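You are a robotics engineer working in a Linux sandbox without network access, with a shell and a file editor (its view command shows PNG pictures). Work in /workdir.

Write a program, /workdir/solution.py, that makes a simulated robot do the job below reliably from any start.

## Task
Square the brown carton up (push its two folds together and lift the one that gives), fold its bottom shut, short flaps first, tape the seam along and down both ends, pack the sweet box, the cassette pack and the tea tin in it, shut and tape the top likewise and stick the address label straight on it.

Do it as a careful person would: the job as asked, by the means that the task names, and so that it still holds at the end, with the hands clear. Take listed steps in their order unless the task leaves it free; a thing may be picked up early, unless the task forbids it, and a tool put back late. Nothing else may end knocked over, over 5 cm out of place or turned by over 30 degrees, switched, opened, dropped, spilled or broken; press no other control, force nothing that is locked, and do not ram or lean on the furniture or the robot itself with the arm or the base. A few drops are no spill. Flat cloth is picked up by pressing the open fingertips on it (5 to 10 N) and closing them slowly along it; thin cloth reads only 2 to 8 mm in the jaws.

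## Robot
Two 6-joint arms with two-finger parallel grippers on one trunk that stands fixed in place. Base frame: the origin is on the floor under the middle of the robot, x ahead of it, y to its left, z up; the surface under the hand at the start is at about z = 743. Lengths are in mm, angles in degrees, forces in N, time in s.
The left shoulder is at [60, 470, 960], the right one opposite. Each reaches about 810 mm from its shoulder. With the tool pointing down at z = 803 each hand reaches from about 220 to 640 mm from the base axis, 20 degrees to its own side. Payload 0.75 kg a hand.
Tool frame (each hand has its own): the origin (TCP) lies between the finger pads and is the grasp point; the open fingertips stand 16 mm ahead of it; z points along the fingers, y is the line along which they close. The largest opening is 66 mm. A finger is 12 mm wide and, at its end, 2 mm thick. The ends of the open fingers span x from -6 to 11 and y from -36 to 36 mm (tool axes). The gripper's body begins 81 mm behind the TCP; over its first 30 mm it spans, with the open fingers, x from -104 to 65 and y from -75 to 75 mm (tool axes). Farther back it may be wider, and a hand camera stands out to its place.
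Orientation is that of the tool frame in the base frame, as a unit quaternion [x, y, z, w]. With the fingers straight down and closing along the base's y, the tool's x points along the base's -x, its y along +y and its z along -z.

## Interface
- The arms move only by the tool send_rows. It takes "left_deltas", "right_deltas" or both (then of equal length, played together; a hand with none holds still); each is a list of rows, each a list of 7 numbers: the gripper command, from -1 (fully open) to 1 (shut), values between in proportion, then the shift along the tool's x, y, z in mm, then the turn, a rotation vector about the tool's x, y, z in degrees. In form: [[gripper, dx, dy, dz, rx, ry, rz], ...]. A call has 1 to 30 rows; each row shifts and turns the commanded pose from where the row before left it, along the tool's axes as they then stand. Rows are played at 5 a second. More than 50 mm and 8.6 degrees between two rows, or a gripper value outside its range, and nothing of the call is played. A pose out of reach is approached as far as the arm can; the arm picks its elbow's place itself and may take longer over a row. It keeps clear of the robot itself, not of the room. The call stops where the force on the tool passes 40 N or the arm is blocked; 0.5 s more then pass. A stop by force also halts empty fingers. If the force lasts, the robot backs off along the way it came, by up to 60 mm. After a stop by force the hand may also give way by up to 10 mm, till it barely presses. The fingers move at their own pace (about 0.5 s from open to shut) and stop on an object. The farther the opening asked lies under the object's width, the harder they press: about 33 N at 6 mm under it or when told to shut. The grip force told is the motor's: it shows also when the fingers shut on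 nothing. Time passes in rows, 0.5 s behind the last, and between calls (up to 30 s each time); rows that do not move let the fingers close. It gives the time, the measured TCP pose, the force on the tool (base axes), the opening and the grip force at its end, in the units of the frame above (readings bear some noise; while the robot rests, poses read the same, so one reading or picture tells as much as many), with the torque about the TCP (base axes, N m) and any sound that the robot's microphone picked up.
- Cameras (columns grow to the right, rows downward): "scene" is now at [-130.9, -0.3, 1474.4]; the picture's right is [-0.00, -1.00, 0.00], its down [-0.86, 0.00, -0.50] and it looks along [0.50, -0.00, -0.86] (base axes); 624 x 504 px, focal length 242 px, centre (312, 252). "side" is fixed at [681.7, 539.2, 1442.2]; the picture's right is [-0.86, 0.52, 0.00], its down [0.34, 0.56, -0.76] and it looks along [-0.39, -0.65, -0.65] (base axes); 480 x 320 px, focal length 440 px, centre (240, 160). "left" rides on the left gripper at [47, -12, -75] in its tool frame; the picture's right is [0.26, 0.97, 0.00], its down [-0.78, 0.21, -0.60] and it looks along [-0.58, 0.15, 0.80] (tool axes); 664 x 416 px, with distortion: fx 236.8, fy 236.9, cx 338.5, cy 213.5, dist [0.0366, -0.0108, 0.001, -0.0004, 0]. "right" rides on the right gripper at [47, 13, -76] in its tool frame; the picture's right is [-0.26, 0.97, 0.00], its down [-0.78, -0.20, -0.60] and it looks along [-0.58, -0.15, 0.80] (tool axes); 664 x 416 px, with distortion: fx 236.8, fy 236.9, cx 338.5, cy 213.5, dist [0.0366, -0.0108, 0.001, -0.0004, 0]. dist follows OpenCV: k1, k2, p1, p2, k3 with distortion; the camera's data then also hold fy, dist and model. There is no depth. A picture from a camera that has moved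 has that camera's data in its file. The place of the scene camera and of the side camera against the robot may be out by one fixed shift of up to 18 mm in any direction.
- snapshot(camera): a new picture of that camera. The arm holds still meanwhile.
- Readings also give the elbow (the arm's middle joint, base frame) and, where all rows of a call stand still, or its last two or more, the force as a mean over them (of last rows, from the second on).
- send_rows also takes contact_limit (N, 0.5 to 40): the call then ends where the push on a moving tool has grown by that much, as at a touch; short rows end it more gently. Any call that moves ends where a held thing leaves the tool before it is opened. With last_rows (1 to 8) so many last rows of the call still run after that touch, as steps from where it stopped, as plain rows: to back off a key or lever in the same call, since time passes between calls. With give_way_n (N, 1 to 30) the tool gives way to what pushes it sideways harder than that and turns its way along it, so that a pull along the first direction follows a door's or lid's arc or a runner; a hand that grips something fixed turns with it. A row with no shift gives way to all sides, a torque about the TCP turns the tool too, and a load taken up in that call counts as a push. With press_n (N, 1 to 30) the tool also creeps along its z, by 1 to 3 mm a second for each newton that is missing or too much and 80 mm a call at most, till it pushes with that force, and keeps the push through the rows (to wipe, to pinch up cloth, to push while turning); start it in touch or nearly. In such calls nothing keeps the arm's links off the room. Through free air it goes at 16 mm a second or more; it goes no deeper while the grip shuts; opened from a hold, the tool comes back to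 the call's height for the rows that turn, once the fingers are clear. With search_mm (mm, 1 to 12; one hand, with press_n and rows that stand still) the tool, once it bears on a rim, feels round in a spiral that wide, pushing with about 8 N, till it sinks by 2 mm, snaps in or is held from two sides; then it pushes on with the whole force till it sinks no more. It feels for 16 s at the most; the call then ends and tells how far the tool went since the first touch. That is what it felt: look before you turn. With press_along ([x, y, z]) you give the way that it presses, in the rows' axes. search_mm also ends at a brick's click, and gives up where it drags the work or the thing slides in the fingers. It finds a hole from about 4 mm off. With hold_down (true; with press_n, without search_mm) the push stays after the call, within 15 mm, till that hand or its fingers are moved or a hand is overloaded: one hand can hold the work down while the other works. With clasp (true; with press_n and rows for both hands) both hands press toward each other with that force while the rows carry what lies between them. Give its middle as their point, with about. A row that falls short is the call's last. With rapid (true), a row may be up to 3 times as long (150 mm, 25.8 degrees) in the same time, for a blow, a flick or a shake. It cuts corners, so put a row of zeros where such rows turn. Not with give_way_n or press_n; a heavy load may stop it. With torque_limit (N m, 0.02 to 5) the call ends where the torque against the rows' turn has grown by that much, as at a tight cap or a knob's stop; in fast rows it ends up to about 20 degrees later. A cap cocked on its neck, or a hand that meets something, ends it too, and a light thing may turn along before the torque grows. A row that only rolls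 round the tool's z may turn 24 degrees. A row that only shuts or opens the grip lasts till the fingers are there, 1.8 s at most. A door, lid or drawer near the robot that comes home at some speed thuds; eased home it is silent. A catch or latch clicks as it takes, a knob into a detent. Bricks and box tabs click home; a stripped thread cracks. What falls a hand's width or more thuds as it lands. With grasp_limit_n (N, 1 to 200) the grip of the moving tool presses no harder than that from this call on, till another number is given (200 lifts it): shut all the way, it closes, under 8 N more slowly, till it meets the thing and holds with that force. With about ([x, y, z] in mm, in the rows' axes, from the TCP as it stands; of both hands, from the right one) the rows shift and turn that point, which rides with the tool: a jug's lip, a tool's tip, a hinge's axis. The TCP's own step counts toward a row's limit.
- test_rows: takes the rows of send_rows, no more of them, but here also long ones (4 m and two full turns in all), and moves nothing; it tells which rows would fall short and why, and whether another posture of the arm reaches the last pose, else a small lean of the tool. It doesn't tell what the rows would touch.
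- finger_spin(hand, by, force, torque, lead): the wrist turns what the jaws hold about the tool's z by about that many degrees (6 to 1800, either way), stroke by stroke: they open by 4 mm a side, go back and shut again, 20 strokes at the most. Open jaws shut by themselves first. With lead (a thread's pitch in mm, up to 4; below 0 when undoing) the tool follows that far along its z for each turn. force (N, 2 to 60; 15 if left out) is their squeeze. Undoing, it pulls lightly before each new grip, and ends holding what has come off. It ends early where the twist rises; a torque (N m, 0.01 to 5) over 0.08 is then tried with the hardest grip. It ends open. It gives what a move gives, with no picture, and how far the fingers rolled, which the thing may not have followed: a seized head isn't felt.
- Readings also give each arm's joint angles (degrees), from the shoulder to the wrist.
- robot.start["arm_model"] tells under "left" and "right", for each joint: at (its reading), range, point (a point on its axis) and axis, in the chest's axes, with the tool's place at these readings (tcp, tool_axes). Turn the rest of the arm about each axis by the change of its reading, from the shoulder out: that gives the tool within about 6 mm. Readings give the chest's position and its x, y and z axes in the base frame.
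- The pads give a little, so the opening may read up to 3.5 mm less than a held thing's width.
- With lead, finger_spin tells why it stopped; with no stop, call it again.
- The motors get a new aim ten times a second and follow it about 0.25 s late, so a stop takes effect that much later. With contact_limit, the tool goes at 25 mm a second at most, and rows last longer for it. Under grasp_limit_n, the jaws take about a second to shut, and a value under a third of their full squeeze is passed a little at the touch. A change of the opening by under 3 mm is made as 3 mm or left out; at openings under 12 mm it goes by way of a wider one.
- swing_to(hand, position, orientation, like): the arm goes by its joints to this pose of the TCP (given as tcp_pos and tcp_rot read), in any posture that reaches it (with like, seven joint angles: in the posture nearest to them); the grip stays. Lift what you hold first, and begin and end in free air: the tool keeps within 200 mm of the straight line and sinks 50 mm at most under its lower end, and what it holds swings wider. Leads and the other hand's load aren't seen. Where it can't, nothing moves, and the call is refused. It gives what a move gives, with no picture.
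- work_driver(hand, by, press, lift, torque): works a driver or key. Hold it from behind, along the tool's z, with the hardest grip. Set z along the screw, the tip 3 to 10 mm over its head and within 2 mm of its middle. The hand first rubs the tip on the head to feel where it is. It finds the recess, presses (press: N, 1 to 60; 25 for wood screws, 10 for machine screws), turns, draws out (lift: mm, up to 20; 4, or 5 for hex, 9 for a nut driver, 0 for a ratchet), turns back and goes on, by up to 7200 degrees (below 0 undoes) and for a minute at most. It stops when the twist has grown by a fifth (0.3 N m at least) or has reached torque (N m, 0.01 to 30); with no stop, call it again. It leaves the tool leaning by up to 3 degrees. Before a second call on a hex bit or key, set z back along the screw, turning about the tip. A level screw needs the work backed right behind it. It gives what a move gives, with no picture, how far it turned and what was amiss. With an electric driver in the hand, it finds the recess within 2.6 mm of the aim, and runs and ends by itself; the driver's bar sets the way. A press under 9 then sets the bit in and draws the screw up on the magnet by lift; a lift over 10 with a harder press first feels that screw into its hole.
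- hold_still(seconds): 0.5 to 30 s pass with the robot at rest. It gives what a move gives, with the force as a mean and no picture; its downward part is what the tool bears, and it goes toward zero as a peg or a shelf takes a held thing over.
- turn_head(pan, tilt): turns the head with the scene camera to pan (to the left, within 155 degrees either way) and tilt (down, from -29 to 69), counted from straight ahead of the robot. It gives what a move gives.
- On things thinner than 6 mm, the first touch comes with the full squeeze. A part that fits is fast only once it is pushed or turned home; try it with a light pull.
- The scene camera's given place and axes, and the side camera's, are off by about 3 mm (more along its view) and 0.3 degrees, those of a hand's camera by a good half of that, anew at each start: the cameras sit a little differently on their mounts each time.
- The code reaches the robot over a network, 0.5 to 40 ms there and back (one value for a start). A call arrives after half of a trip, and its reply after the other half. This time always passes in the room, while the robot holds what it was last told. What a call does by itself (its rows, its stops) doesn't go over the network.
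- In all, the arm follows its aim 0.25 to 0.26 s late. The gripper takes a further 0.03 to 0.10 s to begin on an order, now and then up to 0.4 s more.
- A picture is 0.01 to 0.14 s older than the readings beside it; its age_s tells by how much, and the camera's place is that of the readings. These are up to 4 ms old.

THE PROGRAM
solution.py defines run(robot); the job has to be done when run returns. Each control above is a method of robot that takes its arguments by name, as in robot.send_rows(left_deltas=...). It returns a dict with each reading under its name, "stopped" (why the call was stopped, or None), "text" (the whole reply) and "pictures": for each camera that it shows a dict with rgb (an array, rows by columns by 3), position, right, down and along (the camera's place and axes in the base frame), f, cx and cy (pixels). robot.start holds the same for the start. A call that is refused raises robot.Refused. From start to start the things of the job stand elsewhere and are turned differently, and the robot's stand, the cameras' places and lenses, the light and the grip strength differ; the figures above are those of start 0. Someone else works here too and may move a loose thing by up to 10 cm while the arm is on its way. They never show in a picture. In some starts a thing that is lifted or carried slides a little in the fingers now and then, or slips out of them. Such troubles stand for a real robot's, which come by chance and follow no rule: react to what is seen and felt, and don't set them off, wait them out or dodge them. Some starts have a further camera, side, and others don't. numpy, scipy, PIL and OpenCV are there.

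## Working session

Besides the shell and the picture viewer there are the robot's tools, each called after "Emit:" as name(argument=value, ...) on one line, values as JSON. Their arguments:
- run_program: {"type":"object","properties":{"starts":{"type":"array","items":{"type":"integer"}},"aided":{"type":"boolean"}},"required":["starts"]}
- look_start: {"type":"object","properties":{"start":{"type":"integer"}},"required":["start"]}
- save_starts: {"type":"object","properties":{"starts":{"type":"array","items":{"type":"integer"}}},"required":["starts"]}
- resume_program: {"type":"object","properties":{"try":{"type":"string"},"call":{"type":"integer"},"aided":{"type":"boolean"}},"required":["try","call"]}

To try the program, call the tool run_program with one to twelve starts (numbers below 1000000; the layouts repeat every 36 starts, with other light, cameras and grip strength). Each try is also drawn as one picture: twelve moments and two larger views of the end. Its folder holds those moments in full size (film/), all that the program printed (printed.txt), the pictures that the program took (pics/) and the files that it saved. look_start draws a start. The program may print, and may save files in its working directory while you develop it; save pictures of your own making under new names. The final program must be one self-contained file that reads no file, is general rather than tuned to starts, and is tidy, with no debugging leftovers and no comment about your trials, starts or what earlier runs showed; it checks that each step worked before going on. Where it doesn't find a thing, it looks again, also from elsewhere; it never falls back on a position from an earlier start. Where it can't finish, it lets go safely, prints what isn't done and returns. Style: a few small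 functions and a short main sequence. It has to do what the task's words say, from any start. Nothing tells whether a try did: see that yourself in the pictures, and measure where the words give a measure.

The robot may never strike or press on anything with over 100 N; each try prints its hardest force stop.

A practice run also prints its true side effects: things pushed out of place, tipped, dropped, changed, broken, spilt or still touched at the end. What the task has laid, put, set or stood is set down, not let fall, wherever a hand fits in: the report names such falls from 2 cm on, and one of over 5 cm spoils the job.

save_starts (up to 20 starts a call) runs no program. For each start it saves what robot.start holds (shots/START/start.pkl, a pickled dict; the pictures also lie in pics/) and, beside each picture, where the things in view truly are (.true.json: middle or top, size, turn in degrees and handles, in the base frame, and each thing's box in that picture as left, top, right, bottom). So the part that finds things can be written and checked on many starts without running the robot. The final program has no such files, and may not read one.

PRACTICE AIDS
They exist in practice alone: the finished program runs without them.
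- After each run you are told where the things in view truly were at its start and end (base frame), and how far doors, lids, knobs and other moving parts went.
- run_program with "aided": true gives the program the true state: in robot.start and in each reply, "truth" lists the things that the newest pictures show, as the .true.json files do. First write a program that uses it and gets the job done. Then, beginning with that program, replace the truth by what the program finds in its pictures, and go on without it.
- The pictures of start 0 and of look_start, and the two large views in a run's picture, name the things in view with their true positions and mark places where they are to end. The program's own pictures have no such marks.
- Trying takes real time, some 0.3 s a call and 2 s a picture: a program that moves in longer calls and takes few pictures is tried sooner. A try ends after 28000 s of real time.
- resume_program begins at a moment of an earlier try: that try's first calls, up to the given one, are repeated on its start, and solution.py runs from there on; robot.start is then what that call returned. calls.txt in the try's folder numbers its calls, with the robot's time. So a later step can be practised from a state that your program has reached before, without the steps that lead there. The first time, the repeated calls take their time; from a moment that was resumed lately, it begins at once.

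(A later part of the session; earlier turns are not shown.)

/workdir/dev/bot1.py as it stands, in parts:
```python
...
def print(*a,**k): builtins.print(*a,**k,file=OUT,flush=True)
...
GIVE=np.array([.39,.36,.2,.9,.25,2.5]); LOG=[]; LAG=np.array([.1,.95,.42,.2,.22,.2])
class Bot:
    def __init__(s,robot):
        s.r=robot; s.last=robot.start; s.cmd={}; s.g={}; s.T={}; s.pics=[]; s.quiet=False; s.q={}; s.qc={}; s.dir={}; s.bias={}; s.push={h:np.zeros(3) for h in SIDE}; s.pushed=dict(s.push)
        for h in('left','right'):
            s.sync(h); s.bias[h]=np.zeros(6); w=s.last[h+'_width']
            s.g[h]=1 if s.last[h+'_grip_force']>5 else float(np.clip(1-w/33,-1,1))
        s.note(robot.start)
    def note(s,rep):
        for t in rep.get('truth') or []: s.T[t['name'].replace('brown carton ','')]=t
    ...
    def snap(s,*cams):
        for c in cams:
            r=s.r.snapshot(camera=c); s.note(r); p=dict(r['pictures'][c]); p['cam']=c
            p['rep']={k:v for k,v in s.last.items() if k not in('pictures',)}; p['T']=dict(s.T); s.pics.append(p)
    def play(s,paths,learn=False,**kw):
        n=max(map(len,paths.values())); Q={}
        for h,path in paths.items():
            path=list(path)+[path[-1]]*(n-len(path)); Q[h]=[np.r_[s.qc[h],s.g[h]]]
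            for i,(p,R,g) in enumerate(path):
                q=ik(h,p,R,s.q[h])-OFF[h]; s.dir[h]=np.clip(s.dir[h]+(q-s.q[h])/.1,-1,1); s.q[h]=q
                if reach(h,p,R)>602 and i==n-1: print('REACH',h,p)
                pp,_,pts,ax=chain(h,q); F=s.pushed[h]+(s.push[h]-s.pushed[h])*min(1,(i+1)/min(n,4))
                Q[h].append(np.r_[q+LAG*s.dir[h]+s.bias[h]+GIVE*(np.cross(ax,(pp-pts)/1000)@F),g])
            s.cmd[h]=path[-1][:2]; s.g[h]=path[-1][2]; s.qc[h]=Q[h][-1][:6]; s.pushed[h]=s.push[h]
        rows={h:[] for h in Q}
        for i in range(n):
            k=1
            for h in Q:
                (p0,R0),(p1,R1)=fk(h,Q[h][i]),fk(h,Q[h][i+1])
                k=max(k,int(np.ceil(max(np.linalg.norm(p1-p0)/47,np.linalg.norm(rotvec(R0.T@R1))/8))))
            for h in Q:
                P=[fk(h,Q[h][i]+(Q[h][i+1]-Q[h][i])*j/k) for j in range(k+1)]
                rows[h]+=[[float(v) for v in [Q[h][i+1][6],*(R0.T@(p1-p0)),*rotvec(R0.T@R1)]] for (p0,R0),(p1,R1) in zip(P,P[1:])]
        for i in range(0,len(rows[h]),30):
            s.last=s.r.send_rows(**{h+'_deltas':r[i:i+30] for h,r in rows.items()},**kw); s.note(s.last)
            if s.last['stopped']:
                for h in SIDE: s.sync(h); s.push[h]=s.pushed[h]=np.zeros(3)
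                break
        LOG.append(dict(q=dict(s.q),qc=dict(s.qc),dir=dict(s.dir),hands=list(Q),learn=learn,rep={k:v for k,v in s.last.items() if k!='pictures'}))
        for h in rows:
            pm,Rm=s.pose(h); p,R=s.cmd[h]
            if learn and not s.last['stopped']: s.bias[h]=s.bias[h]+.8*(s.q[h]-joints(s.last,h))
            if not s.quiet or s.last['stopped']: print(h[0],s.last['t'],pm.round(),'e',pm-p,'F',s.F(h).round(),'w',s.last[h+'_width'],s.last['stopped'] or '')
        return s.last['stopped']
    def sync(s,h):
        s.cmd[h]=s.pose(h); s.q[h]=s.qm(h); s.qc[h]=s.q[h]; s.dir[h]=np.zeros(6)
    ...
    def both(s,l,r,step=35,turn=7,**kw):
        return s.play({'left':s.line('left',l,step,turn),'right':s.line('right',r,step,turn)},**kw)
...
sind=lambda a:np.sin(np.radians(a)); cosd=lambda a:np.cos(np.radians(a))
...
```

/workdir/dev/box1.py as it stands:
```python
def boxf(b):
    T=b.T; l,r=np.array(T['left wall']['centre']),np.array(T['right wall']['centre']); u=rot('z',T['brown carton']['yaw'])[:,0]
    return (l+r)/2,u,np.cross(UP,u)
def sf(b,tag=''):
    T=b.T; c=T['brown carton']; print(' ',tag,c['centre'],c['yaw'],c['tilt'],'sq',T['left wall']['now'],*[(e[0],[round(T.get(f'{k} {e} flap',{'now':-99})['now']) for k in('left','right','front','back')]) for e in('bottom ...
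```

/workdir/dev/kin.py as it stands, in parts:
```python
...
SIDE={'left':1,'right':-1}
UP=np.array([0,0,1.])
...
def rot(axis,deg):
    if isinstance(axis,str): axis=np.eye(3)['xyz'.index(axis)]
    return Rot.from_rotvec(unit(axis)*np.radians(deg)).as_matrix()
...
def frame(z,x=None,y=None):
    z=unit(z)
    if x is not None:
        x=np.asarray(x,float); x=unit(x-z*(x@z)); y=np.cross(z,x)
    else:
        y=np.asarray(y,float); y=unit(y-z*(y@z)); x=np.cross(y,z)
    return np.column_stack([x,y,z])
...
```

View /workdir/v/a.png

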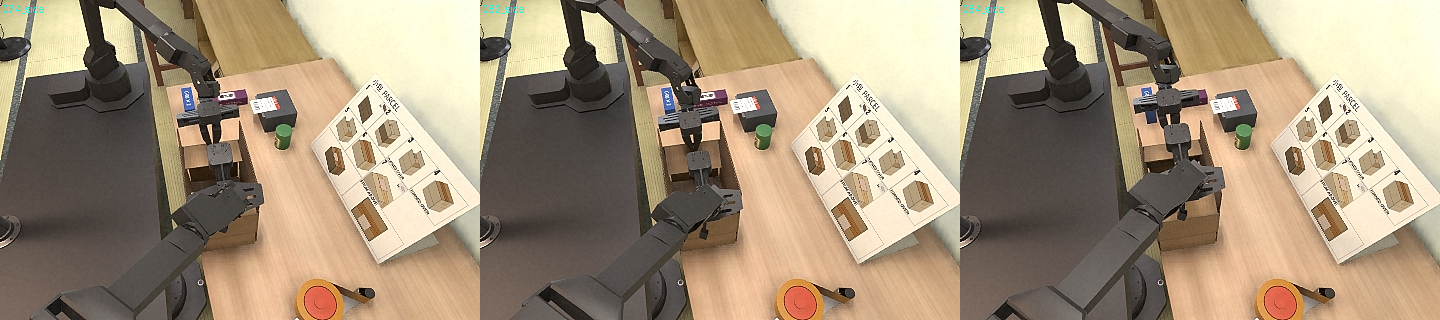

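```bash
cd /workdir; tail -6 runs/030_start11/calls.txt | tr '\n' ';'
cat > dev/e_2.py <<'E'
def main(b):
    b.quiet=True
    b.snap('scene','side'); T=b.T; sf(b); c,u,v=boxf(b)
    def tool(h,c,a,gap=0):
        s=SIDE[h]; R=rot('z',a*.6)@frame(s*u,x=-v)
        return c-s*rot('z',a)@u*(113.5+gap)-R@[2,0,16],R,-1
    def two(L,**k): b.both([tool('left',*a) for a in L],[tool('right',*a) for a in L],**k)
    two([(c+UP*150,0,50),(c,0,20)],learn=True); two([(c,0,0)],step=6)
    b.push={'left':u*8,'right':-u*8}; two([(c,0,0)]*3); sf(b,'clasp')
    c2=np.array([390,-40,c[2]])
    for a in(0,25,50):
        d=rot('z',a)@u*8; b.push={'left':d,'right':-d}; two([(c+(c2-c)*a/50+UP*12,a)],step=15); sf(b,a)
    two([(c2,50)],step=5); b.push={'left':u*0,'right':u*0}; two([(c2,50)]*3+[(c2,50,30)],step=10); two([(c2+UP*200,50,30)])
    b.snap('side','scene'); sf(b,'free'); c,u,v=boxf(b)
    def tool(h,a,r,t,off=2,up=0):
        i=-SIDE[h]*v; j=i if h=='right' else rot('z',40)@i; R=frame(j*sind(t)-UP*cosd(t),x=-j); d=UP*cosd(a)+i*sind(a); n=UP*sind(a)-i*cosd(a)
        return c-i*76.7+UP*(53+up)+d*r+n*off-R@[0,0,16],R,1
    two([(0,50,50,60,120),(0,55,50,20)],learn=True)
    for a,r,t in[(10,55,50),(20,55,50),(45,55,50),(70,55,45),(90,50,45)]: two([(a,r,t)],step=10); sf(b,a)
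    b.snap('side'); b.r.hold_still(seconds=5); two([(60,50,45,10),(20,50,50,10)],step=10); sf(b,'free'); b.snap('side','scene')
E
./mk dev/box1.py dev/e_2.py
```

```text
63 93.0 s snapshot;64 95.6 s send_rows;65 95.6 s snapshot;66 95.7 s snapshot;67 101.2 s hold_still;68 101.2 s snapshot;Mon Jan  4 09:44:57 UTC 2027
```

Emit:
resume_program(try="030_start11", call=64, aided=true)

```text
start 11: the program ran to its end; ended at 132 s after 24 calls; force stops 0; side effects: carton back bottom is still touched; carton front bottom is still touched; picture: runs/031_start11/film.png
truly, at the start (base frame, mm): brown carton middle [380.0, 9.0, 745.0], turned -91.0 degrees; sweet box middle [442.0, 231.0, 761.0], turned -141.0 degrees; brown carton inside top [333.0, 9.0, 821.0], turned -91.0 degrees; cassette pack middle [306.0, 297.0, 778.0], turned -71.0 degrees; tea tin middle [585.0, 190.0, 778.0], turned 13.0 degrees; address label middle [552.0, 307.0, 818.0], turned -89.0 degrees; brown carton front bottom flap middle [289.0, 10.0, 745.0], turned to 0.0 degrees (shut 90.0, open 0.0); label feeder middle [590.0, 308.0, 780.0], turned -89.0 degrees; brown carton left bottom flap middle [293.0, 45.0, 751.0], turned to 0.0 degrees (shut 90.0, open 0.0); brown carton back bottom flap middle [287.0, -140.0, 754.0], turned to 0.0 degrees (shut 90.0, open 0.0); brown carton left wall middle [381.0, 44.0, 751.0], turned to 2.0 degrees (shut 90.0, open 0.0); brown carton back wall middle [378.0, -141.0, 754.0], turned to 178.0 degrees (shut 90.0, open 0.0); brown carton left top flap middle [468.0, 43.0, 751.0], turned to 0.0 degrees (shut 90.0, open 0.0); brown carton front top flap middle [472.0, 8.0, 745.0], turned to 0.0 degrees (shut 90.0, open 0.0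); brown carton back top flap middle [470.0, -142.0, 754.0], turned to 0.0 degrees (shut 90.0, open 0.0)
truly, at the end (base frame, mm): brown carton middle [358.0, -103.0, 872.0], turned -37.0 degrees; sweet box middle [440.0, 418.0, 761.0], turned -180.0 degrees; brown carton inside top [404.0, -42.0, 919.0], turned -37.0 degrees; cassette pack middle [304.0, 401.0, 778.0], turned -90.0 degrees; tea tin middle [585.0, 190.0, 778.0], turned 13.0 degrees; address label middle [552.0, 307.0, 818.0], turned -89.0 degrees; brown carton back bottom flap middle [448.0, 15.0, 962.0], turned to 7.7 degrees (shut 90.0, open 0.0); brown carton front bottom flap middle [361.0, -99.0, 963.0], turned to 7.6 degrees (shut 90.0, open 0.0); brown carton back wall middle [451.0, 19.0, 871.0], turned to 90.1 degrees (shut 90.0, open 0.0); brown carton left bottom flap middle [344.0, 4.0, 934.0], turned to 69.5 degrees (shut 90.0, open 0.0); brown carton right bottom flap middle [464.0, -87.0, 930.0], turned to 76.6 degrees (shut 90.0, open 0.0); brown carton left wall middle [315.0, 25.0, 872.0], turned to 89.9 degrees (shut 90.0, open 0.0); brown carton right wall middle [494.0, -109.0, 872.0], turned to 89.9 degrees (shut 90.0, open 0.0); brown carton back top flap middle [447.0, 15.0, 780.0], turned to 7.7 degrees (shut 90.0, open 0.0); brown carton front top flap middle [358.0, -103.0, 781.0], turned to 0.5 degrees (shut 90.0, open 0.0); brown carton left top flap middle [315.0, 25.0, 784.0], turned to 0.3 degrees (shut 90.0, open 0.0)
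truly, parts that move: brown carton front bottom flap turns from 90 (shut) to 0 (open) degrees: 0 at the start, -0.7 to 8.6 on the way, 7.6 at the end; brown carton left bottom flap turns from 90 (shut) to 0 (open) degrees: 0 at the start, 0 to 135.3 on the way, 69.5 at the end; brown carton back bottom flap turns from 90 (shut) to 0 (open) degrees: 0 at the start, -1.1 to 9.2 on the way, 7.7 at the end; brown carton left wall turns from 90 (shut) to 0 (open) degrees: 2 at the start, 2 to 90.2 on the way, 89.9 at the end; brown carton back wall turns from 90 (shut) to 0 (open) degrees: 178 at the start, 89.8 to 178 on the way, 90.1 at the end; brown carton left top flap turns from 90 (shut) to 0 (open) degrees: 0 at the start, 0 to 0.3 on the way, 0.3 at the end; brown carton front top flap turns from 90 (shut) to 0 (open) degrees: 0 at the start, -0.6 to 1.4 on the way, 0.5 at the end; brown carton back top flap turns from 90 (shut) to 0 (open) degrees: 0 at the start, -0.9 to 18.4 on the way, 7.7 at the end
```

```bash
cd /workdir; ./last 3 .8 4 6
```

```text
runs/031_start11
 [265.0, -9.0, 872.0] -90.0 90 sq 87.5 (b, [69, 77, -1, -1]) (t, [0, 0, 0, -99]) [ 0. -0. -3.] [-0. 1. -3.]
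 clasp [266.0, -10.0, 872.0] -90.0 90 sq 87.6 (b, [69, 77, -1, -1]) (t, [0, 0, 0, 1]) [-4. 15. 5.] [ -3. -15. 5.]
 0 [265.0, -14.0, 881.0] -91.0 90 sq 90.1 (b, [69, 77, -1, -1]) (t, [0, 0, 0, 1]) [ 4. 8. -4.] [ 2. -8. -6.]
 25 [295.0, -55.0, 880.0] -66.0 89 sq 87.3 (b, [69, 77, -1, -1]) (t, [0, 0, 0, 1]) [-2. 10. -4.] [ -0. -12. 2.]
 50 [332.0, -94.0, 878.0] -46.0 89 sq 87.2 (b, [69, 77, -1, -1]) (t, [0, 0, 0, 1]) [-8. 12. 1.] [ 2. -10. 2.]
 free [332.0, -95.0, 872.0] -45.0 90 sq 87.2 (b, [69, 77, -1, -1]) (t, [0, 0, 0, 2]) [ 0. 0. -4.] [-1. 1. -2.]
 10 [346.0, -100.0, 872.0] -42.0 90 sq 89.7 (b, [69, 77, 7, 6]) (t, [0, 0, 0, 2]) [ 9. -3. 0.] [-4. -6. 0.]
 20 [350.0, -97.0, 872.0] -42.0 90 sq 90.2 (b, [70, 76, 9, 7]) (t, [0, 0, 0, 3]) [13. 3. 3.] [-11. -12. 2.]
 45 [365.0, -84.0, 872.0] -43.0 91 sq 89.9 (b, [70, 76, 8, 8]) (t, [0, 0, 0, 13]) [17. 16. 10.] [-19. -21. 4.]
l 120.8 [481. 49. 984.] e [0. 0. 0.] F [ 7. -2. 6.] w 0.0 stopped in row 3 (left hand): the arm was blocked; the commanded pose is now the measured one
r 120.8 [366. -81. 957.] e [0. 0. 0.] F [0. 1. 0.] w 0.0 stopped in row 3 (left hand): the arm was blocked; the commanded pose is now the measured one
 70 [373.0, -71.0, 878.0] -46.0 93 sq 89.4 (b, [70, 76, 4, 9]) (t, [0, 0, 0, 12]) [ 7. -2. 6.] [0. 1. 0.]
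l 123.4 [487. 57. 982.] e [0. 0. 0.] F [-1. 3. 2.] w 0.0 stopped in row 11 (left hand): the arm was blocked; the commanded pose is now the measured one
r 123.4 [378. -79. 937.] e [0. 0. 0.] F [-2. -1. 1.] w 0.0 stopped in row 11 (left hand): the arm was blocked; the commanded pose is now the measured one
 90 [386.0, -67.0, 872.0] -43.0 91 sq 89.1 (b, [70, 77, 2, 8]) (t, [0, 1, -1, 18]) [-1. 3. 2.] [-2. -1. 1.]
 free [358.0, -104.0, 872.0] -37.0 90 sq 89.9 (b, [70, 77, 8, 8]) (t, [0, 1, 0, 8]) [11. 1. -0.] [-4. -6. 1.]
(1497, 806)
```

View /workdir/v/a.png

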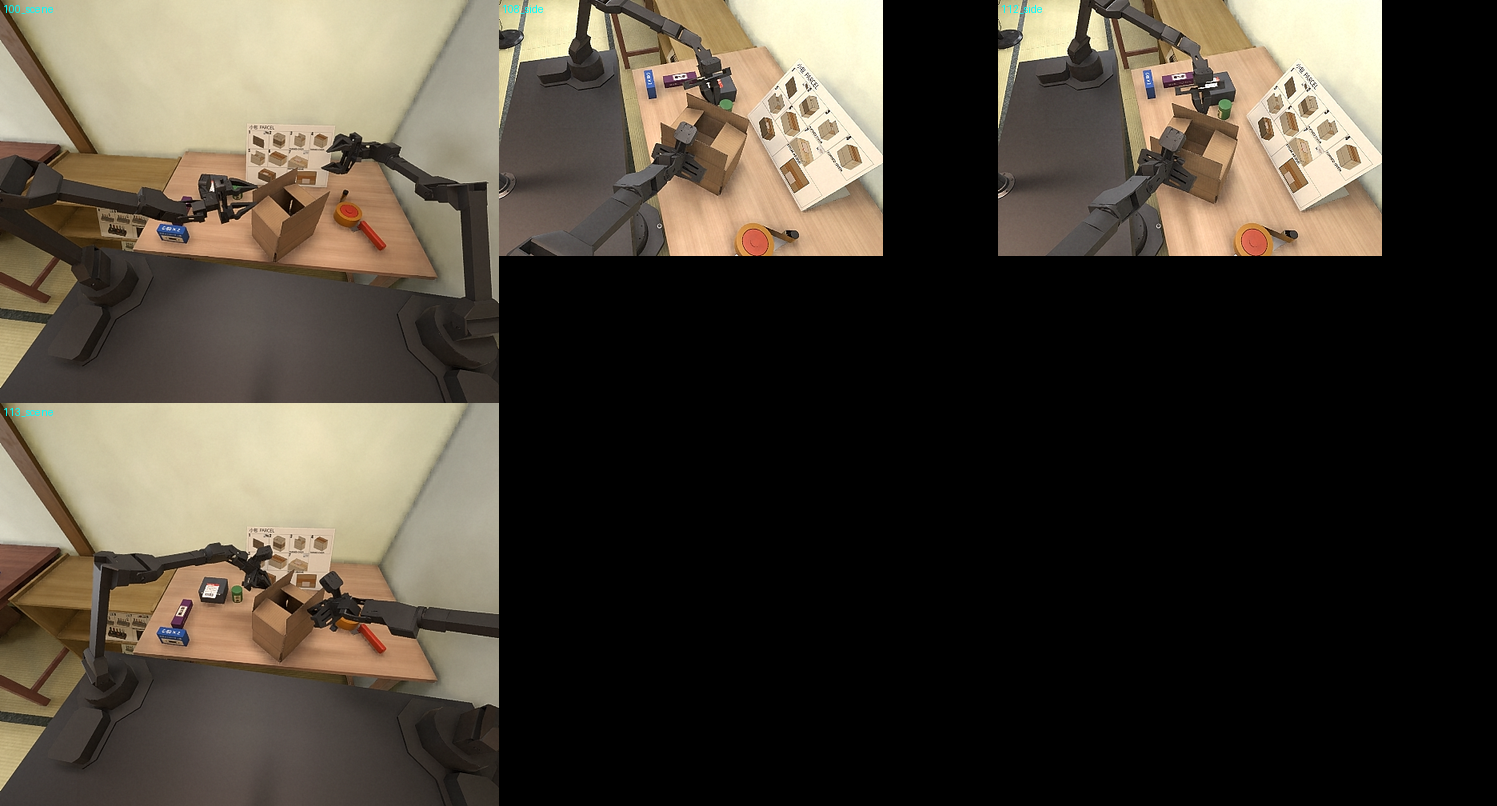

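```bash
cd /workdir; cat > dev/e_2.py <<'E'
def main(b):
    b.quiet=True
    b.snap('scene','side'); T=b.T; sf(b); c,u,v=boxf(b)
    def tool(h,a,r,t,off=2):
        i=SIDE[h]*u; R=frame(i*sind(t)-UP*cosd(t),x=-i); d=UP*cosd(a)+i*sind(a); n=UP*sind(a)-i*cosd(a)
        return c-i*111.7+UP*49+d*r+n*off-R@[0,0,16],R,1
    def two(L,**k): b.both([tool('left',*a) for a in L],[tool('right',*a) for a in L],**k)
    for a,r,t,hold in[(150,35,18,8),(150,35,18,20),(175,25,5,2)]:
        two([(90,35,20),(120,35,15),(a,r,t)],step=10); sf(b,a); b.r.hold_still(seconds=hold)
        b.snap('side'); two([(140,35,10),(120,35,20),(90,35,25),(90,35,25,30)],step=10); sf(b,'free')
E
./mk dev/box1.py dev/e_2.py
```

```text
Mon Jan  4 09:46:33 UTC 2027
```

Emit:
resume_program(try="030_start11", call=64, aided=true)

```text
start 11: the program ran to its end; ended at 141 s after 14 calls; force stops 0; side effects: none; picture: runs/032_start11/film.png
truly, at the start (base frame, mm): brown carton middle [380.0, 9.0, 745.0], turned -91.0 degrees; sweet box middle [442.0, 231.0, 761.0], turned -141.0 degrees; brown carton inside top [333.0, 9.0, 821.0], turned -91.0 degrees; cassette pack middle [306.0, 297.0, 778.0], turned -71.0 degrees; tea tin middle [585.0, 190.0, 778.0], turned 13.0 degrees; address label middle [552.0, 307.0, 818.0], turned -89.0 degrees; brown carton front bottom flap middle [289.0, 10.0, 745.0], turned to 0.0 degrees (shut 90.0, open 0.0); label feeder middle [590.0, 308.0, 780.0], turned -89.0 degrees; brown carton left bottom flap middle [293.0, 45.0, 751.0], turned to 0.0 degrees (shut 90.0, open 0.0); brown carton back bottom flap middle [287.0, -140.0, 754.0], turned to 0.0 degrees (shut 90.0, open 0.0); brown carton left wall middle [381.0, 44.0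, 751.0], turned to 2.0 degrees (shut 90.0, open 0.0); brown carton back wall middle [378.0, -141.0, 754.0], turned to 178.0 degrees (shut 90.0, open 0.0); brown carton left top flap middle [468.0, 43.0, 751.0], turned to 0.0 degrees (shut 90.0, open 0.0); brown carton front top flap middle [472.0, 8.0, 745.0], turned to 0.0 degrees (shut 90.0, open 0.0); brown carton back top flap middle [470.0, -142.0, 754.0], turned to 0.0 degrees (shut 90.0, open 0.0)
truly, at the end (base frame, mm): brown carton middle [266.0, -20.0, 872.0], turned -91.0 degrees; sweet box middle [440.0, 418.0, 761.0], turned -180.0 degrees; brown carton inside top [343.0, -21.0, 919.0], turned -91.0 degrees; cassette pack middle [304.0, 401.0, 778.0], turned -90.0 degrees; tea tin middle [585.0, 190.0, 778.0], turned 13.0 degrees; address label middle [552.0, 307.0, 818.0], turned -89.0 degrees; brown carton left bottom flap middle [344.0, 55.0, 933.0], turned to 71.1 degrees (shut 90.0, open 0.0); brown carton right bottom flap middle [342.0, -95.0, 929.0], turned to 77.5 degrees (shut 90.0, open 0.0); brown carton left wall middle [344.0, 92.0, 872.0], turned to 90.2 degrees (shut 90.0, open 0.0); brown carton back bottom flap middle [421.0, -21.0, 963.0], turned to -1.5 degrees (shut 90.0, open 0.0); brown carton right wall middle [342.0, -132.0, 872.0], turned to 90.2 degrees (shut 90.0, open 0.0); brown carton front bottom flap middle [266.0, -20.0, 963.0], turned to -0.7 degrees (shut 90.0, open 0.0); brown carton back wall middle [420.0, -21.0, 872.0], turned to 89.8 degrees (shut 90.0, open 0.0); brown carton right top flap middle [342.0, -132.0, 784.0], turned to -0.0 degrees (shut 90.0, open 0.0); brown carton left top flap middle [344.0, 92.0, 784.0], turned to -0.0 degrees (shut 90.0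, open 0.0); brown carton back top flap middle [419.0, -21.0, 781.0], turned to 1.8 degrees (shut 90.0, open 0.0)
truly, parts that move: brown carton front bottom flap turns from 90 (shut) to 0 (open) degrees: 0 at the start, -0.7 to 0 on the way, -0.7 at the end; brown carton left bottom flap turns from 90 (shut) to 0 (open) degrees: 0 at the start, 0 to 125 on the way, 71.1 at the end; brown carton back bottom flap turns from 90 (shut) to 0 (open) degrees: 0 at the start, -1.5 to 0 on the way, -1.5 at the end; brown carton left wall turns from 90 (shut) to 0 (open) degrees: 2 at the start, 2 to 90.2 on the way, 90.2 at the end; brown carton back wall turns from 90 (shut) to 0 (open) degrees: 178 at the start, 89.8 to 178 on the way, 89.8 at the end; brown carton left top flap turns from 90 (shut) to 0 (open) degrees: 0 at the start, 0 to 0 on the way, -0 at the end; brown carton front top flap turns from 90 (shut) to 0 (open) degrees: 0 at the start, 0 to 0.5 on the way, 0.5 at the end; brown carton back top flap turns from 90 (shut) to 0 (open) degrees: 0 at the start, -0.7 to 1.8 on the way, 1.8 at the end
```

```bash
cd /workdir; ./last 3 .8 4 6
```

```text
runs/032_start11
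 [265.0, -9.0, 872.0] -90.0 90 sq 87.5 (b, [69, 77, -1, -1]) (t, [0, 0, 0, -99]) [ 0. -0. -3.] [-0. 1. -3.]
 150 [264.0, -9.0, 872.0] -90.0 90 sq 87.5 (b, [124, 127, -1, -1]) (t, [0, 0, 0, 0]) [ 4. -8. 6.] [4. 7. 7.]
 free [264.0, -10.0, 872.0] -90.0 90 sq 87.6 (b, [71, 77, -1, -1]) (t, [0, 0, 0, 0]) [-0. -1. -3.] [-0. 0. -4.]
 150 [263.0, -10.0, 872.0] -90.0 90 sq 87.6 (b, [125, 126, -1, -1]) (t, [0, 0, 0, -1]) [ 3. -8. 4.] [4. 8. 7.]
 free [264.0, -11.0, 872.0] -90.0 90 sq 87.9 (b, [71, 77, -1, -1]) (t, [0, 0, 0, 0]) [-0. 0. -3.] [-1. -0. -3.]
 175 [263.0, -12.0, 872.0] -91.0 90 sq 87.4 (b, [102, 136, -1, -1]) (t, [0, 0, 0, 0]) [-2. -4. 8.] [-3. 4. 6.]
 free [266.0, -20.0, 872.0] -91.0 90 sq 90.2 (b, [71, 78, -1, -2]) (t, [0, 0, 0, 2]) [-0. -0. -3.] [ 0. -1. -3.]
(1152, 256)
```

```bash
cd /workdir
cat > dev/e_2.py <<'E'
def main(b):
    b.quiet=True
    b.snap('scene','side'); T=b.T; sf(b); c,u,v=boxf(b)
    def two(L,**k): b.both([tool('left',*a) for a in L],[tool('right',*a) for a in L],**k)
    b.both([(b.cmd['left'][0]+UP*200,)],[(b.cmd['right'][0]+UP*200,)])
    def tool(h,a,r,up=0):
        i=SIDE[h]*v; j=SIDE[h]*u; R=frame(j*sind(45)-UP*cosd(45),x=-j); d=UP*cosd(a)+i*sind(a); n=UP*sind(a)-i*cosd(a)
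        return c-i*76.7+UP*(53+up)+d*r-n*8-j*8-R@[0,0,16],R,1
    two([(20,60,50),(20,60)],learn=True); two([(0,60),(-25,60),(-50,60)],step=10); sf(b,'flare'); two([(-25,60),(0,60,60)]); sf(b,'free')
    def tool(h,s,z,w=66):
        i=SIDE[h]*u; R=frame(-UP,x=-v)
        return c-i*(111.7-s+w/2)+UP*(49+z+16)-v*18,R,1-w/33
    two([(-30,110),(-30,60)],learn=True); two([(-5,55),(20,42),(35,22),(40,0)],step=10); sf(b,90)
    two([(35,-18),(28,-35)],step=10); sf(b,130); b.snap('side')
    two([(24,-35,50),(21,-35,35),(18,-35,20)]); sf(b,'pinch'); print(b.last['left_width']); b.r.hold_still(seconds=2); sf(b); b.snap('left')
    two([(21,-35,35),(28,-35),(35,-18),(40,0),(40,100)],step=15); sf(b,'free'); b.snap('side')
    c,u,v=boxf(b)
    def tool(h,c,a,gap=0):
        s=SIDE[h]; R=rot('z',a*.6)@frame(s*u,x=-v)
        return c-s*rot('z',a)@u*(113.5+gap)-R@[2,0,16],R,-1
    two([(c+UP*200,0,50),(c,0,20)],learn=True); two([(c,0,0)],step=6)
    b.push={'left':u*8,'right':-u*8}; two([(c,0,0)]*3)
    c2=np.array([385,-45,c[2]])
    for a in(0,32,65):
        d=rot('z',a)@u*8; b.push={'left':d,'right':-d}; two([(c+(c2-c)*a/65+UP*12,a)],step=15)
    two([(c2,65)],step=5); b.push={'left':u*0,'right':u*0}; two([(c2,65)]*3+[(c2,65,20)],step=10); two([(c2+UP*200,65,20)])
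    b.snap('side','scene'); sf(b,'free'); c,u,v=boxf(b)
    def tool(h,a,r,t,off=4,up=0):
        i=-SIDE[h]*v; j=i if h=='right' else rot('z',30)@i; R=frame(j*sind(t)-UP*cosd(t),x=-j); d=UP*cosd(a)+i*sind(a); n=UP*sind(a)-i*cosd(a)
        return c-i*76.7+UP*(53+up)+d*r+n*off-R@[0,0,16],R,1
    two([(0,50,60,60,120),(-25,55,70,20)],learn=True)
    for a,r,t in[(0,55,70),(20,55,60),(45,55,50),(70,55,45),(90,50,45)]: two([(a,r,t)],step=10); sf(b,a)
    b.snap('side'); b.r.hold_still(seconds=2); two([(60,50,45,10),(20,50,50,10)],step=10); sf(b,'free'); b.snap('side')
E
./mk dev/box1.py dev/e_2.py
```

```text
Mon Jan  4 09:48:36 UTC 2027
```

Emit:
resume_program(try="029_start11", call=49, aided=true)

```text
start 11: the program crashed; ended at 117 s after 29 calls; force stops 3, the hardest at 48 N; side effects: carton front bottom is still touched; picture: runs/033_start11/film.png
truly, at the start (base frame, mm): brown carton middle [380.0, 9.0, 745.0], turned -91.0 degrees; sweet box middle [442.0, 231.0, 761.0], turned -141.0 degrees; brown carton inside top [333.0, 9.0, 821.0], turned -91.0 degrees; cassette pack middle [306.0, 297.0, 778.0], turned -71.0 degrees; tea tin middle [585.0, 190.0, 778.0], turned 13.0 degrees; address label middle [552.0, 307.0, 818.0], turned -89.0 degrees; brown carton front bottom flap middle [289.0, 10.0, 745.0], turned to 0.0 degrees (shut 90.0, open 0.0); label feeder middle [590.0, 308.0, 780.0], turned -89.0 degrees; brown carton left bottom flap middle [293.0, 45.0, 751.0], turned to 0.0 degrees (shut 90.0, open 0.0); brown carton back bottom flap middle [287.0, -140.0, 754.0], turned to 0.0 degrees (shut 90.0, open 0.0); brown carton left wall middle [381.0, 44.0, 751.0], turned to 2.0 degrees (shut 90.0, open 0.0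); brown carton back wall middle [378.0, -141.0, 754.0], turned to 178.0 degrees (shut 90.0, open 0.0); brown carton left top flap middle [468.0, 43.0, 751.0], turned to 0.0 degrees (shut 90.0, open 0.0); brown carton front top flap middle [472.0, 8.0, 745.0], turned to 0.0 degrees (shut 90.0, open 0.0); brown carton back top flap middle [470.0, -142.0, 754.0], turned to 0.0 degrees (shut 90.0, open 0.0)
truly, at the end (base frame, mm): brown carton middle [245.0, -111.0, 1015.0], turned 28.0 degrees; sweet box middle [440.0, 418.0, 761.0], turned -180.0 degrees; brown carton inside top [269.0, -114.0, 1102.0], turned 28.0 degrees; cassette pack middle [304.0, 401.0, 778.0], turned -90.0 degrees; tea tin middle [585.0, 190.0, 778.0], turned 13.0 degrees; address label middle [552.0, 307.0, 818.0], turned -89.0 degrees; brown carton front bottom flap middle [291.0, -184.0, 1044.0], turned to -10.8 degrees (shut 90.0, open 0.0); brown carton right bottom flap middle [401.0, -86.0, 1086.0], turned to 10.6 degrees (shut 90.0, open 0.0); brown carton right top flap middle [319.0, 51.0, 1016.0], turned to -0.2 degrees (shut 90.0, open 0.0); brown carton right wall middle [363.0, -17.0, 1050.0], turned to 70.0 degrees (shut 90.0, open 0.0); brown carton front top flap middle [199.0, -40.0, 980.0], turned to -0.9 degrees (shut 90.0, open 0.0); brown carton back bottom flap middle [334.0, -91.0, 1175.0], turned to -11.6 degrees (shut 90.0, open 0.0); brown carton back wall middle [289.0, -24.0, 1134.0], turned to 110.0 degrees (shut 90.0, open 0.0); brown carton left bottom flap middle [220.0, -183.0, 1129.0], turned to 11.3 degrees (shut 90.0, open 0.0); brown carton back top flap middle [243.0, 47.0, 1099.0], turned to -0.1 degrees (shut 90.0, open 0.0); brown carton left wall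 middle [170.0, -118.0, 1100.0], turned to 70.0 degrees (shut 90.0, open 0.0)
truly, parts that move: brown carton front bottom flap turns from 90 (shut) to 0 (open) degrees: 0 at the start, -22.7 to 0.1 on the way, -10.8 at the end; brown carton left bottom flap turns from 90 (shut) to 0 (open) degrees: 0 at the start, 0 to 26.3 on the way, 11.3 at the end; brown carton back bottom flap turns from 90 (shut) to 0 (open) degrees: 0 at the start, -30.8 to 0 on the way, -11.6 at the end; brown carton left wall turns from 90 (shut) to 0 (open) degrees: 2 at the start, 2 to 87.8 on the way, 70 at the end; brown carton back wall turns from 90 (shut) to 0 (open) degrees: 178 at the start, 92.2 to 178 on the way, 110 at the end; brown carton left top flap turns from 90 (shut) to 0 (open) degrees: 0 at the start, -0.1 to 0 on the way, -0.1 at the end; brown carton front top flap turns from 90 (shut) to 0 (open) degrees: 0 at the start, -4.7 to 1.4 on the way, -0.9 at the end; brown carton back top flap turns from 90 (shut) to 0 (open) degrees: 0 at the start, -0.1 to 0.1 on the way, -0.1 at the end
Traceback (most recent call last):
  File "solution.py", line 128, in run
    try: main(b)
         ~~~~^^^
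  File "solution.py", line 187, in main
    for a,r,t in[(0,55,70),(20,55,60),(45,55,50),(70,55,45),(90,50,45)]: two([(a,r,t)],step=10); sf(b,a)
                                                                         ~~~^^^^^^^^^^^^^^^^^^^
  File "solution.py", line 159, in two
    def two(L,**k): b.both([tool('left',*a) for a in L],[tool('right',*a) for a in L],**k)
                    ~~~~~~^^^^^^^^^^^^^^^^^^^^^^^^^^^^^^^^^^^^^^^^^^^^^^^^^^^^^^^^^^^^^^^^
  File "solution.py", line 114, in both
    return s.play({'left':s.line('left',l,step,turn),'right':s.line('right',r,step,turn)},**kw)
           ~~~~~~^^^^^^^^^^^^^^^^^^^^^^^^^^^^^^^^^^^^^^^^^^^^^^^^^^^^^^^^^^^^^^^^^^^^^^^^^^^^^^
  File "solution.py", line 89, in play
    s.last=s.r.send_rows(**{h+'_deltas':r[i:i+30] for h,r in rows.items()},**kw); s.note(s.last)
           ~~~~~~~~~~~~~^^^^^^^^^^^^^^^^^^^^^^^^^^^^^^^^^^^^^^^^^^^^^^^^^^^^^^^^
Refused: row 13 steps farther than a row can; nothing moved
```

```bash
cd /workdir; ./last 4 .7 4 8
```

```text
runs/033_start11
 [264.0, -8.0, 872.0] -91.0 90 sq 87.8 (b, [0, 0, -99, 0]) (t, [0, 0, -99, 0]) [ 4. -2. -5.] [ 3. 2. -4.]
 flare [265.0, -10.0, 872.0] -69.0 90 sq 69.6 (b, [0, 0, -23, -31]) (t, [0, 0, 1, 0]) [11. -4. 3.] [-12. -4. 4.]
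 free [266.0, -25.0, 872.0] -63.0 90 sq 71.6 (b, [0, 0, -8, -12]) (t, [0, 0, 1, 0]) [-0. -1. -4.] [-0. 0. -2.]
 90 [275.0, -3.0, 872.0] -58.0 90 sq 41.9 (b, [24, 28, -18, -21]) (t, [0, 0, -5, 0]) [ 1. 5. 11.] [ 3. -8. 22.]
l 94.7 [332. 106. 922.] e [0. 0. 0.] F [-3. 7. -2.] w 65.0 stopped in row 4 (right hand): the force on the tool passed its limit at 46 N (the readings are from after the stop); the commanded pose is now the measured one
r 94.7 [ 337. -121. 950.] e [0. 0. 0.] F [-2. -6. 2.] w 65.5 stopped in row 4 (right hand): the force on the tool passed its limit at 46 N (the readings are from after the stop); the commanded pose is now the measured one
 130 [277.0, -4.0, 872.0] -56.0 90 sq 37.2 (b, [18, 32, -17, -26]) (t, [0, 0, -1, 0]) [-3. 7. -2.] [-2. -6. 2.]
l 96.0 [328. 83. 914.] e [0. 0. 0.] F [ 4. -4. 6.] w 20.2 stopped in row 4 (right hand): the force on the tool passed its limit at 40 N (the readings are from after the stop); the commanded pose is now the measured one
r 96.0 [ 337. -111. 949.] e [0. 0. 0.] F [ 2. 1. -1.] w 34.6 stopped in row 4 (right hand): the force on the tool passed its limit at 40 N (the readings are from after the stop); the commanded pose is now the measured one
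 pinch [276.0, -11.0, 872.0] -54.0 90 sq 38.0 (b, [26, 31, -21, -25]) (t, [0, 0, 0, 0]) [ 4. -4. 6.] [ 2. 1. -1.]
20.2
 [276.0, -11.0, 872.0] -54.0 90 sq 38.0 (b, [26, 31, -21, -25]) (t, [0, 0, 0, 0]) [ 4. -4. 6.] [ 2. 1. -1.]
l 100.2 [330. 105. 902.] e [0. 0. 0.] F [1. 2. 5.] w 64.8 stopped in row 5 (right hand): the force on the tool passed its limit at 48 N (the readings are from after the stop); the commanded pose is now the measured one
r 100.2 [ 342. -117. 947.] e [0. 0. 0.] F [ 1. -6. 6.] w 64.5 stopped in row 5 (right hand): the force on the tool passed its limit at 48 N (the readings are from after the stop); the commanded pose is now the measured one
 free [280.0, -4.0, 872.0] -53.0 90 sq 33.6 (b, [22, 31, -18, -26]) (t, [0, 0, -2, 0]) [1. 2. 5.] [ 1. -6. 6.]
REACH right [488.4 -86.1 884. ]
REACH right [512. -23.3 884. ]
REACH right [512. -23.3 872. ]
REACH right [531.6 -19.2 872. ]
REACH right [ 531.6 -19.2 1072. ]
 free [319.0, -111.0, 944.0] 50.0 58 sq 74.1 (b, [11, 5, -15, -12]) (t, [0, 0, -1, 0]) [-1. 2. 5.] [-8. -4. -2.]
  File "solution.py", line 159, in two
    def two(L,**k): b.both([tool('left',*a) for a in L],[tool('right',*a) for a in L],**k)
                    ~~~~~~^^^^^^^^^^^^^^^^^^^^^^^^^^^^^^^^^^^^^^^^^^^^^^^^^^^^^^^^^^^^^^^^
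  File "solution.py", line 114, in both
    return s.play({'left':s.line('left',l,step,turn),'right':s.line('right',r,step,turn)},**kw)
           ~~~~~~^^^^^^^^^^^^^^^^^^^^^^^^^^^^^^^^^^^^^^^^^^^^^^^^^^^^^^^^^^^^^^^^^^^^^^^^^^^^^^
  File "solution.py", line 89, in play
    s.last=s.r.send_rows(**{h+'_deltas':r[i:i+30] for h,r in rows.items()},**kw); s.note(s.last)
           ~~~~~~~~~~~~~^^^^^^^^^^^^^^^^^^^^^^^^^^^^^^^^^^^^^^^^^^^^^^^^^^^^^^^^
           ~~~~~~~~~~~~^^
Refused: row 13 steps farther than a row can; nothing moved
(1856, 352)
```

View /workdir/v/a.png

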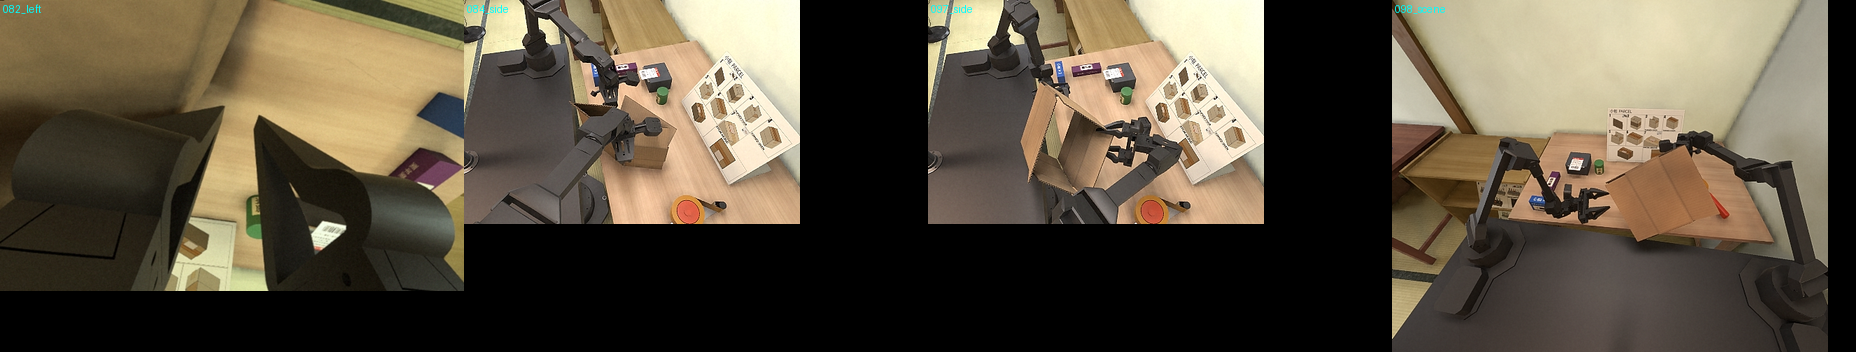

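```bash
cd /workdir; python3 - <<'E'
s=open('dev/bot1.py').read()
s=s.replace("        return s.last['stopped']\n","        if s.last['stopped'] and 'contact_limit' not in kw: s.snap('side','scene'); raise Stop()\n        return s.last['stopped']\n")
s=s.replace("class Bot:","class Stop(Exception): pass\nclass Bot:").replace("    try: main(b)\n","    try: main(b)\n    except Stop: pass\n")
open('dev/bot1.py','w').write(s)
s=open('dev/e_2.py').read()
a=s.index("    def tool(h,a,r,up=0):"); e=s.index("    c,u,v=boxf(b)\n    def tool(h,c,a")
s=s[:a]+'''    def tool(h,s,z,w=66):
        i=SIDE[h]*u; R=frame(v*sind(25)-UP*cosd(25),x=-v)
        return c-i*(111.7-s+w/2)+UP*(49+z)+v*45-R@[0,0,16],R,1-w/33
    two([(-30,110),(-30,60)],learn=True); two([(-5,55),(20,42),(35,22),(38,0)],step=10); sf(b,90)
    two([(33,-15),(26,-27)],step=10); sf(b,130); b.snap('side')
    two([(22,-27,50),(18,-27,35),(14,-27,16)]); sf(b,'pinch'); print(b.last['left_width']); b.r.hold_still(seconds=2); sf(b); b.snap('left')
    two([(18,-27,35),(26,-27),(33,-15),(38,0),(38,100)],step=15); sf(b,'free'); b.snap('side')
'''+s[e:]
open('dev/e_2.py','w').write(s)
E
./mk dev/box1.py dev/e_2.py
```

```text
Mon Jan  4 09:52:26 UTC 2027
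```

Emit:
resume_program(try="029_start11", call=49, aided=true)

```text
start 11: the program ran to its end; ended at 125 s after 33 calls; force stops 0; side effects: none; picture: runs/034_start11/film.png
truly, at the start (base frame, mm): brown carton middle [380.0, 9.0, 745.0], turned -91.0 degrees; sweet box middle [442.0, 231.0, 761.0], turned -141.0 degrees; brown carton inside top [333.0, 9.0, 821.0], turned -91.0 degrees; cassette pack middle [306.0, 297.0, 778.0], turned -71.0 degrees; tea tin middle [585.0, 190.0, 778.0], turned 13.0 degrees; address label middle [552.0, 307.0, 818.0], turned -89.0 degrees; brown carton front bottom flap middle [289.0, 10.0, 745.0], turned to 0.0 degrees (shut 90.0, open 0.0); label feeder middle [590.0, 308.0, 780.0], turned -89.0 degrees; brown carton left bottom flap middle [293.0, 45.0, 751.0], turned to 0.0 degrees (shut 90.0, open 0.0); brown carton back bottom flap middle [287.0, -140.0, 754.0], turned to 0.0 degrees (shut 90.0, open 0.0); brown carton left wall middle [381.0, 44.0, 751.0], turned to 2.0 degrees (shut 90.0, open 0.0); brown carton back wall middle [378.0, -141.0, 754.0], turned to 178.0 degrees (shut 90.0, open 0.0); brown carton left top flap middle [468.0, 43.0, 751.0], turned to 0.0 degrees (shut 90.0, open 0.0); brown carton front top flap middle [472.0, 8.0, 745.0], turned to 0.0 degrees (shut 90.0, open 0.0); brown carton back top flap middle [470.0, -142.0, 754.0], turned to 0.0 degrees (shut 90.0, open 0.0)
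truly, at the end (base frame, mm): brown carton middle [318.0, -90.0, 872.0], turned -45.0 degrees; sweet box middle [440.0, 418.0, 761.0], turned -180.0 degrees; brown carton inside top [372.0, -35.0, 919.0], turned -45.0 degrees; cassette pack middle [304.0, 401.0, 778.0], turned -90.0 degrees; tea tin middle [585.0, 190.0, 778.0], turned 13.0 degrees; address label middle [552.0, 307.0, 818.0], turned -89.0 degrees; brown carton front bottom flap middle [318.0, -90.0, 963.0], turned to 0.1 degrees (shut 90.0, open 0.0); brown carton right bottom flap middle [428.0, -88.0, 921.0], turned to 89.6 degrees (shut 90.0, open 0.0); brown carton back bottom flap middle [431.0, 15.0, 963.0], turned to 0.0 degrees (shut 90.0, open 0.0); brown carton right wall middle [454.0, -116.0, 872.0], turned to 87.4 degrees (shut 90.0, open 0.0); brown carton left bottom flap middle [321.0, 13.0, 922.0], turned to 89.4 degrees (shut 90.0, open 0.0); brown carton left wall middle [295.0, 41.0, 872.0], turned to 87.4 degrees (shut 90.0, open 0.0); brown carton front top flap middle [319.0, -89.0, 781.0], turned to 1.2 degrees (shut 90.0, open 0.0); brown carton back wall middle [431.0, 15.0, 872.0], turned to 92.6 degrees (shut 90.0, open 0.0); brown carton right top flap middle [454.0, -116.0, 784.0], turned to -0.0 degrees (shut 90.0, open 0.0); brown carton left top flap middle [295.0, 41.0, 784.0], turned to -0.0 degrees (shut 90.0, open 0.0)
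truly, parts that move: brown carton front bottom flap turns from 90 (shut) to 0 (open) degrees: 0 at the start, 0 to 0.1 on the way, 0.1 at the end; brown carton left bottom flap turns from 90 (shut) to 0 (open) degrees: 0 at the start, 0 to 156.9 on the way, 89.4 at the end; brown carton back bottom flap turns from 90 (shut) to 0 (open) degrees: 0 at the start, 0 to 0 on the way, 0 at the end; brown carton left wall turns from 90 (shut) to 0 (open) degrees: 2 at the start, 2 to 89.3 on the way, 87.4 at the end; brown carton back wall turns from 90 (shut) to 0 (open) degrees: 178 at the start, 90.8 to 178 on the way, 92.6 at the end; brown carton left top flap turns from 90 (shut) to 0 (open) degrees: 0 at the start, 0 to 0 on the way, -0 at the end; brown carton front top flap turns from 90 (shut) to 0 (open) degrees: 0 at the start, 0 to 1.2 on the way, 1.2 at the end; brown carton back top flap turns from 90 (shut) to 0 (open) degrees: 0 at the start, -0.3 to 1.2 on the way, 0.8 at the end
```

```bash
cd /workdir; ./last 4 .7 3 8
```

```text
runs/034_start11
 [264.0, -8.0, 872.0] -91.0 90 sq 87.8 (b, [0, 0, -99, 0]) (t, [0, 0, -99, 0]) [ 4. -2. -5.] [ 3. 2. -4.]
 90 [266.0, -8.0, 872.0] -91.0 90 sq 87.9 (b, [92, 91, 0, 0]) (t, [0, 0, -99, 1]) [ 0. -1. 6.] [2. 2. 7.]
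 130 [264.0, -8.0, 872.0] -91.0 90 sq 87.8 (b, [131, 136, 0, 0]) (t, [0, 0, -99, 0]) [ 1. -6. 4.] [0. 3. 7.]
 pinch [263.0, -6.0, 872.0] -91.0 90 sq 87.7 (b, [157, 158, 0, 0]) (t, [0, 0, -99, 1]) [-2. 4. 4.] [-2. -4. 1.]
15.8
 [263.0, -6.0, 872.0] -91.0 90 sq 87.7 (b, [157, 158, 0, 0]) (t, [0, 0, -99, 1]) [-2. 4. 4.] [-2. -4. 1.]
 free [263.0, -6.0, 872.0] -91.0 90 sq 87.6 (b, [90, 90, 0, 0]) (t, [0, 0, -99, 1]) [ 1. -1. -4.] [ 0. 0. -4.]
REACH right [ 498.4 -106.1 884. ]
REACH right [ 498.4 -106.1 872. ]
REACH right [ 516.4 -114.9 872. ]
REACH right [ 516.4 -114.9 1072. ]
 free [318.0, -90.0, 872.0] -45.0 90 sq 87.4 (b, [89, 90, 0, 0]) (t, [0, 0, 1, 1]) [ 1. 1. -4.] [ 6. 2. -1.]
 0 [318.0, -90.0, 872.0] -45.0 90 sq 87.4 (b, [89, 90, 0, 0]) (t, [0, 0, 1, 1]) [ 6. -1. -1.] [-1. -4. 0.]
 20 [318.0, -90.0, 872.0] -45.0 90 sq 87.4 (b, [89, 90, 0, 0]) (t, [0, 0, 1, 1]) [ 0. 0. -3.] [-2. -3. 0.]
 45 [318.0, -90.0, 872.0] -45.0 90 sq 87.4 (b, [89, 90, 0, 0]) (t, [0, 0, 1, 1]) [-2. 1. -2.] [-3. -3. 0.]
 70 [318.0, -90.0, 872.0] -45.0 90 sq 87.4 (b, [89, 90, 0, 0]) (t, [0, 0, 1, 1]) [ 3. -1. 1.] [-2. -4. 0.]
 90 [318.0, -90.0, 872.0] -45.0 90 sq 87.4 (b, [89, 90, 0, 0]) (t, [0, 0, 1, 1]) [ 5. -4. 0.] [0. 0. 1.]
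 free [318.0, -90.0, 872.0] -45.0 90 sq 87.4 (b, [89, 90, 0, 0]) (t, [0, 0, 1, 1]) [-6. 3. -2.] [ 3. 4. -0.]
(1856, 704)
```

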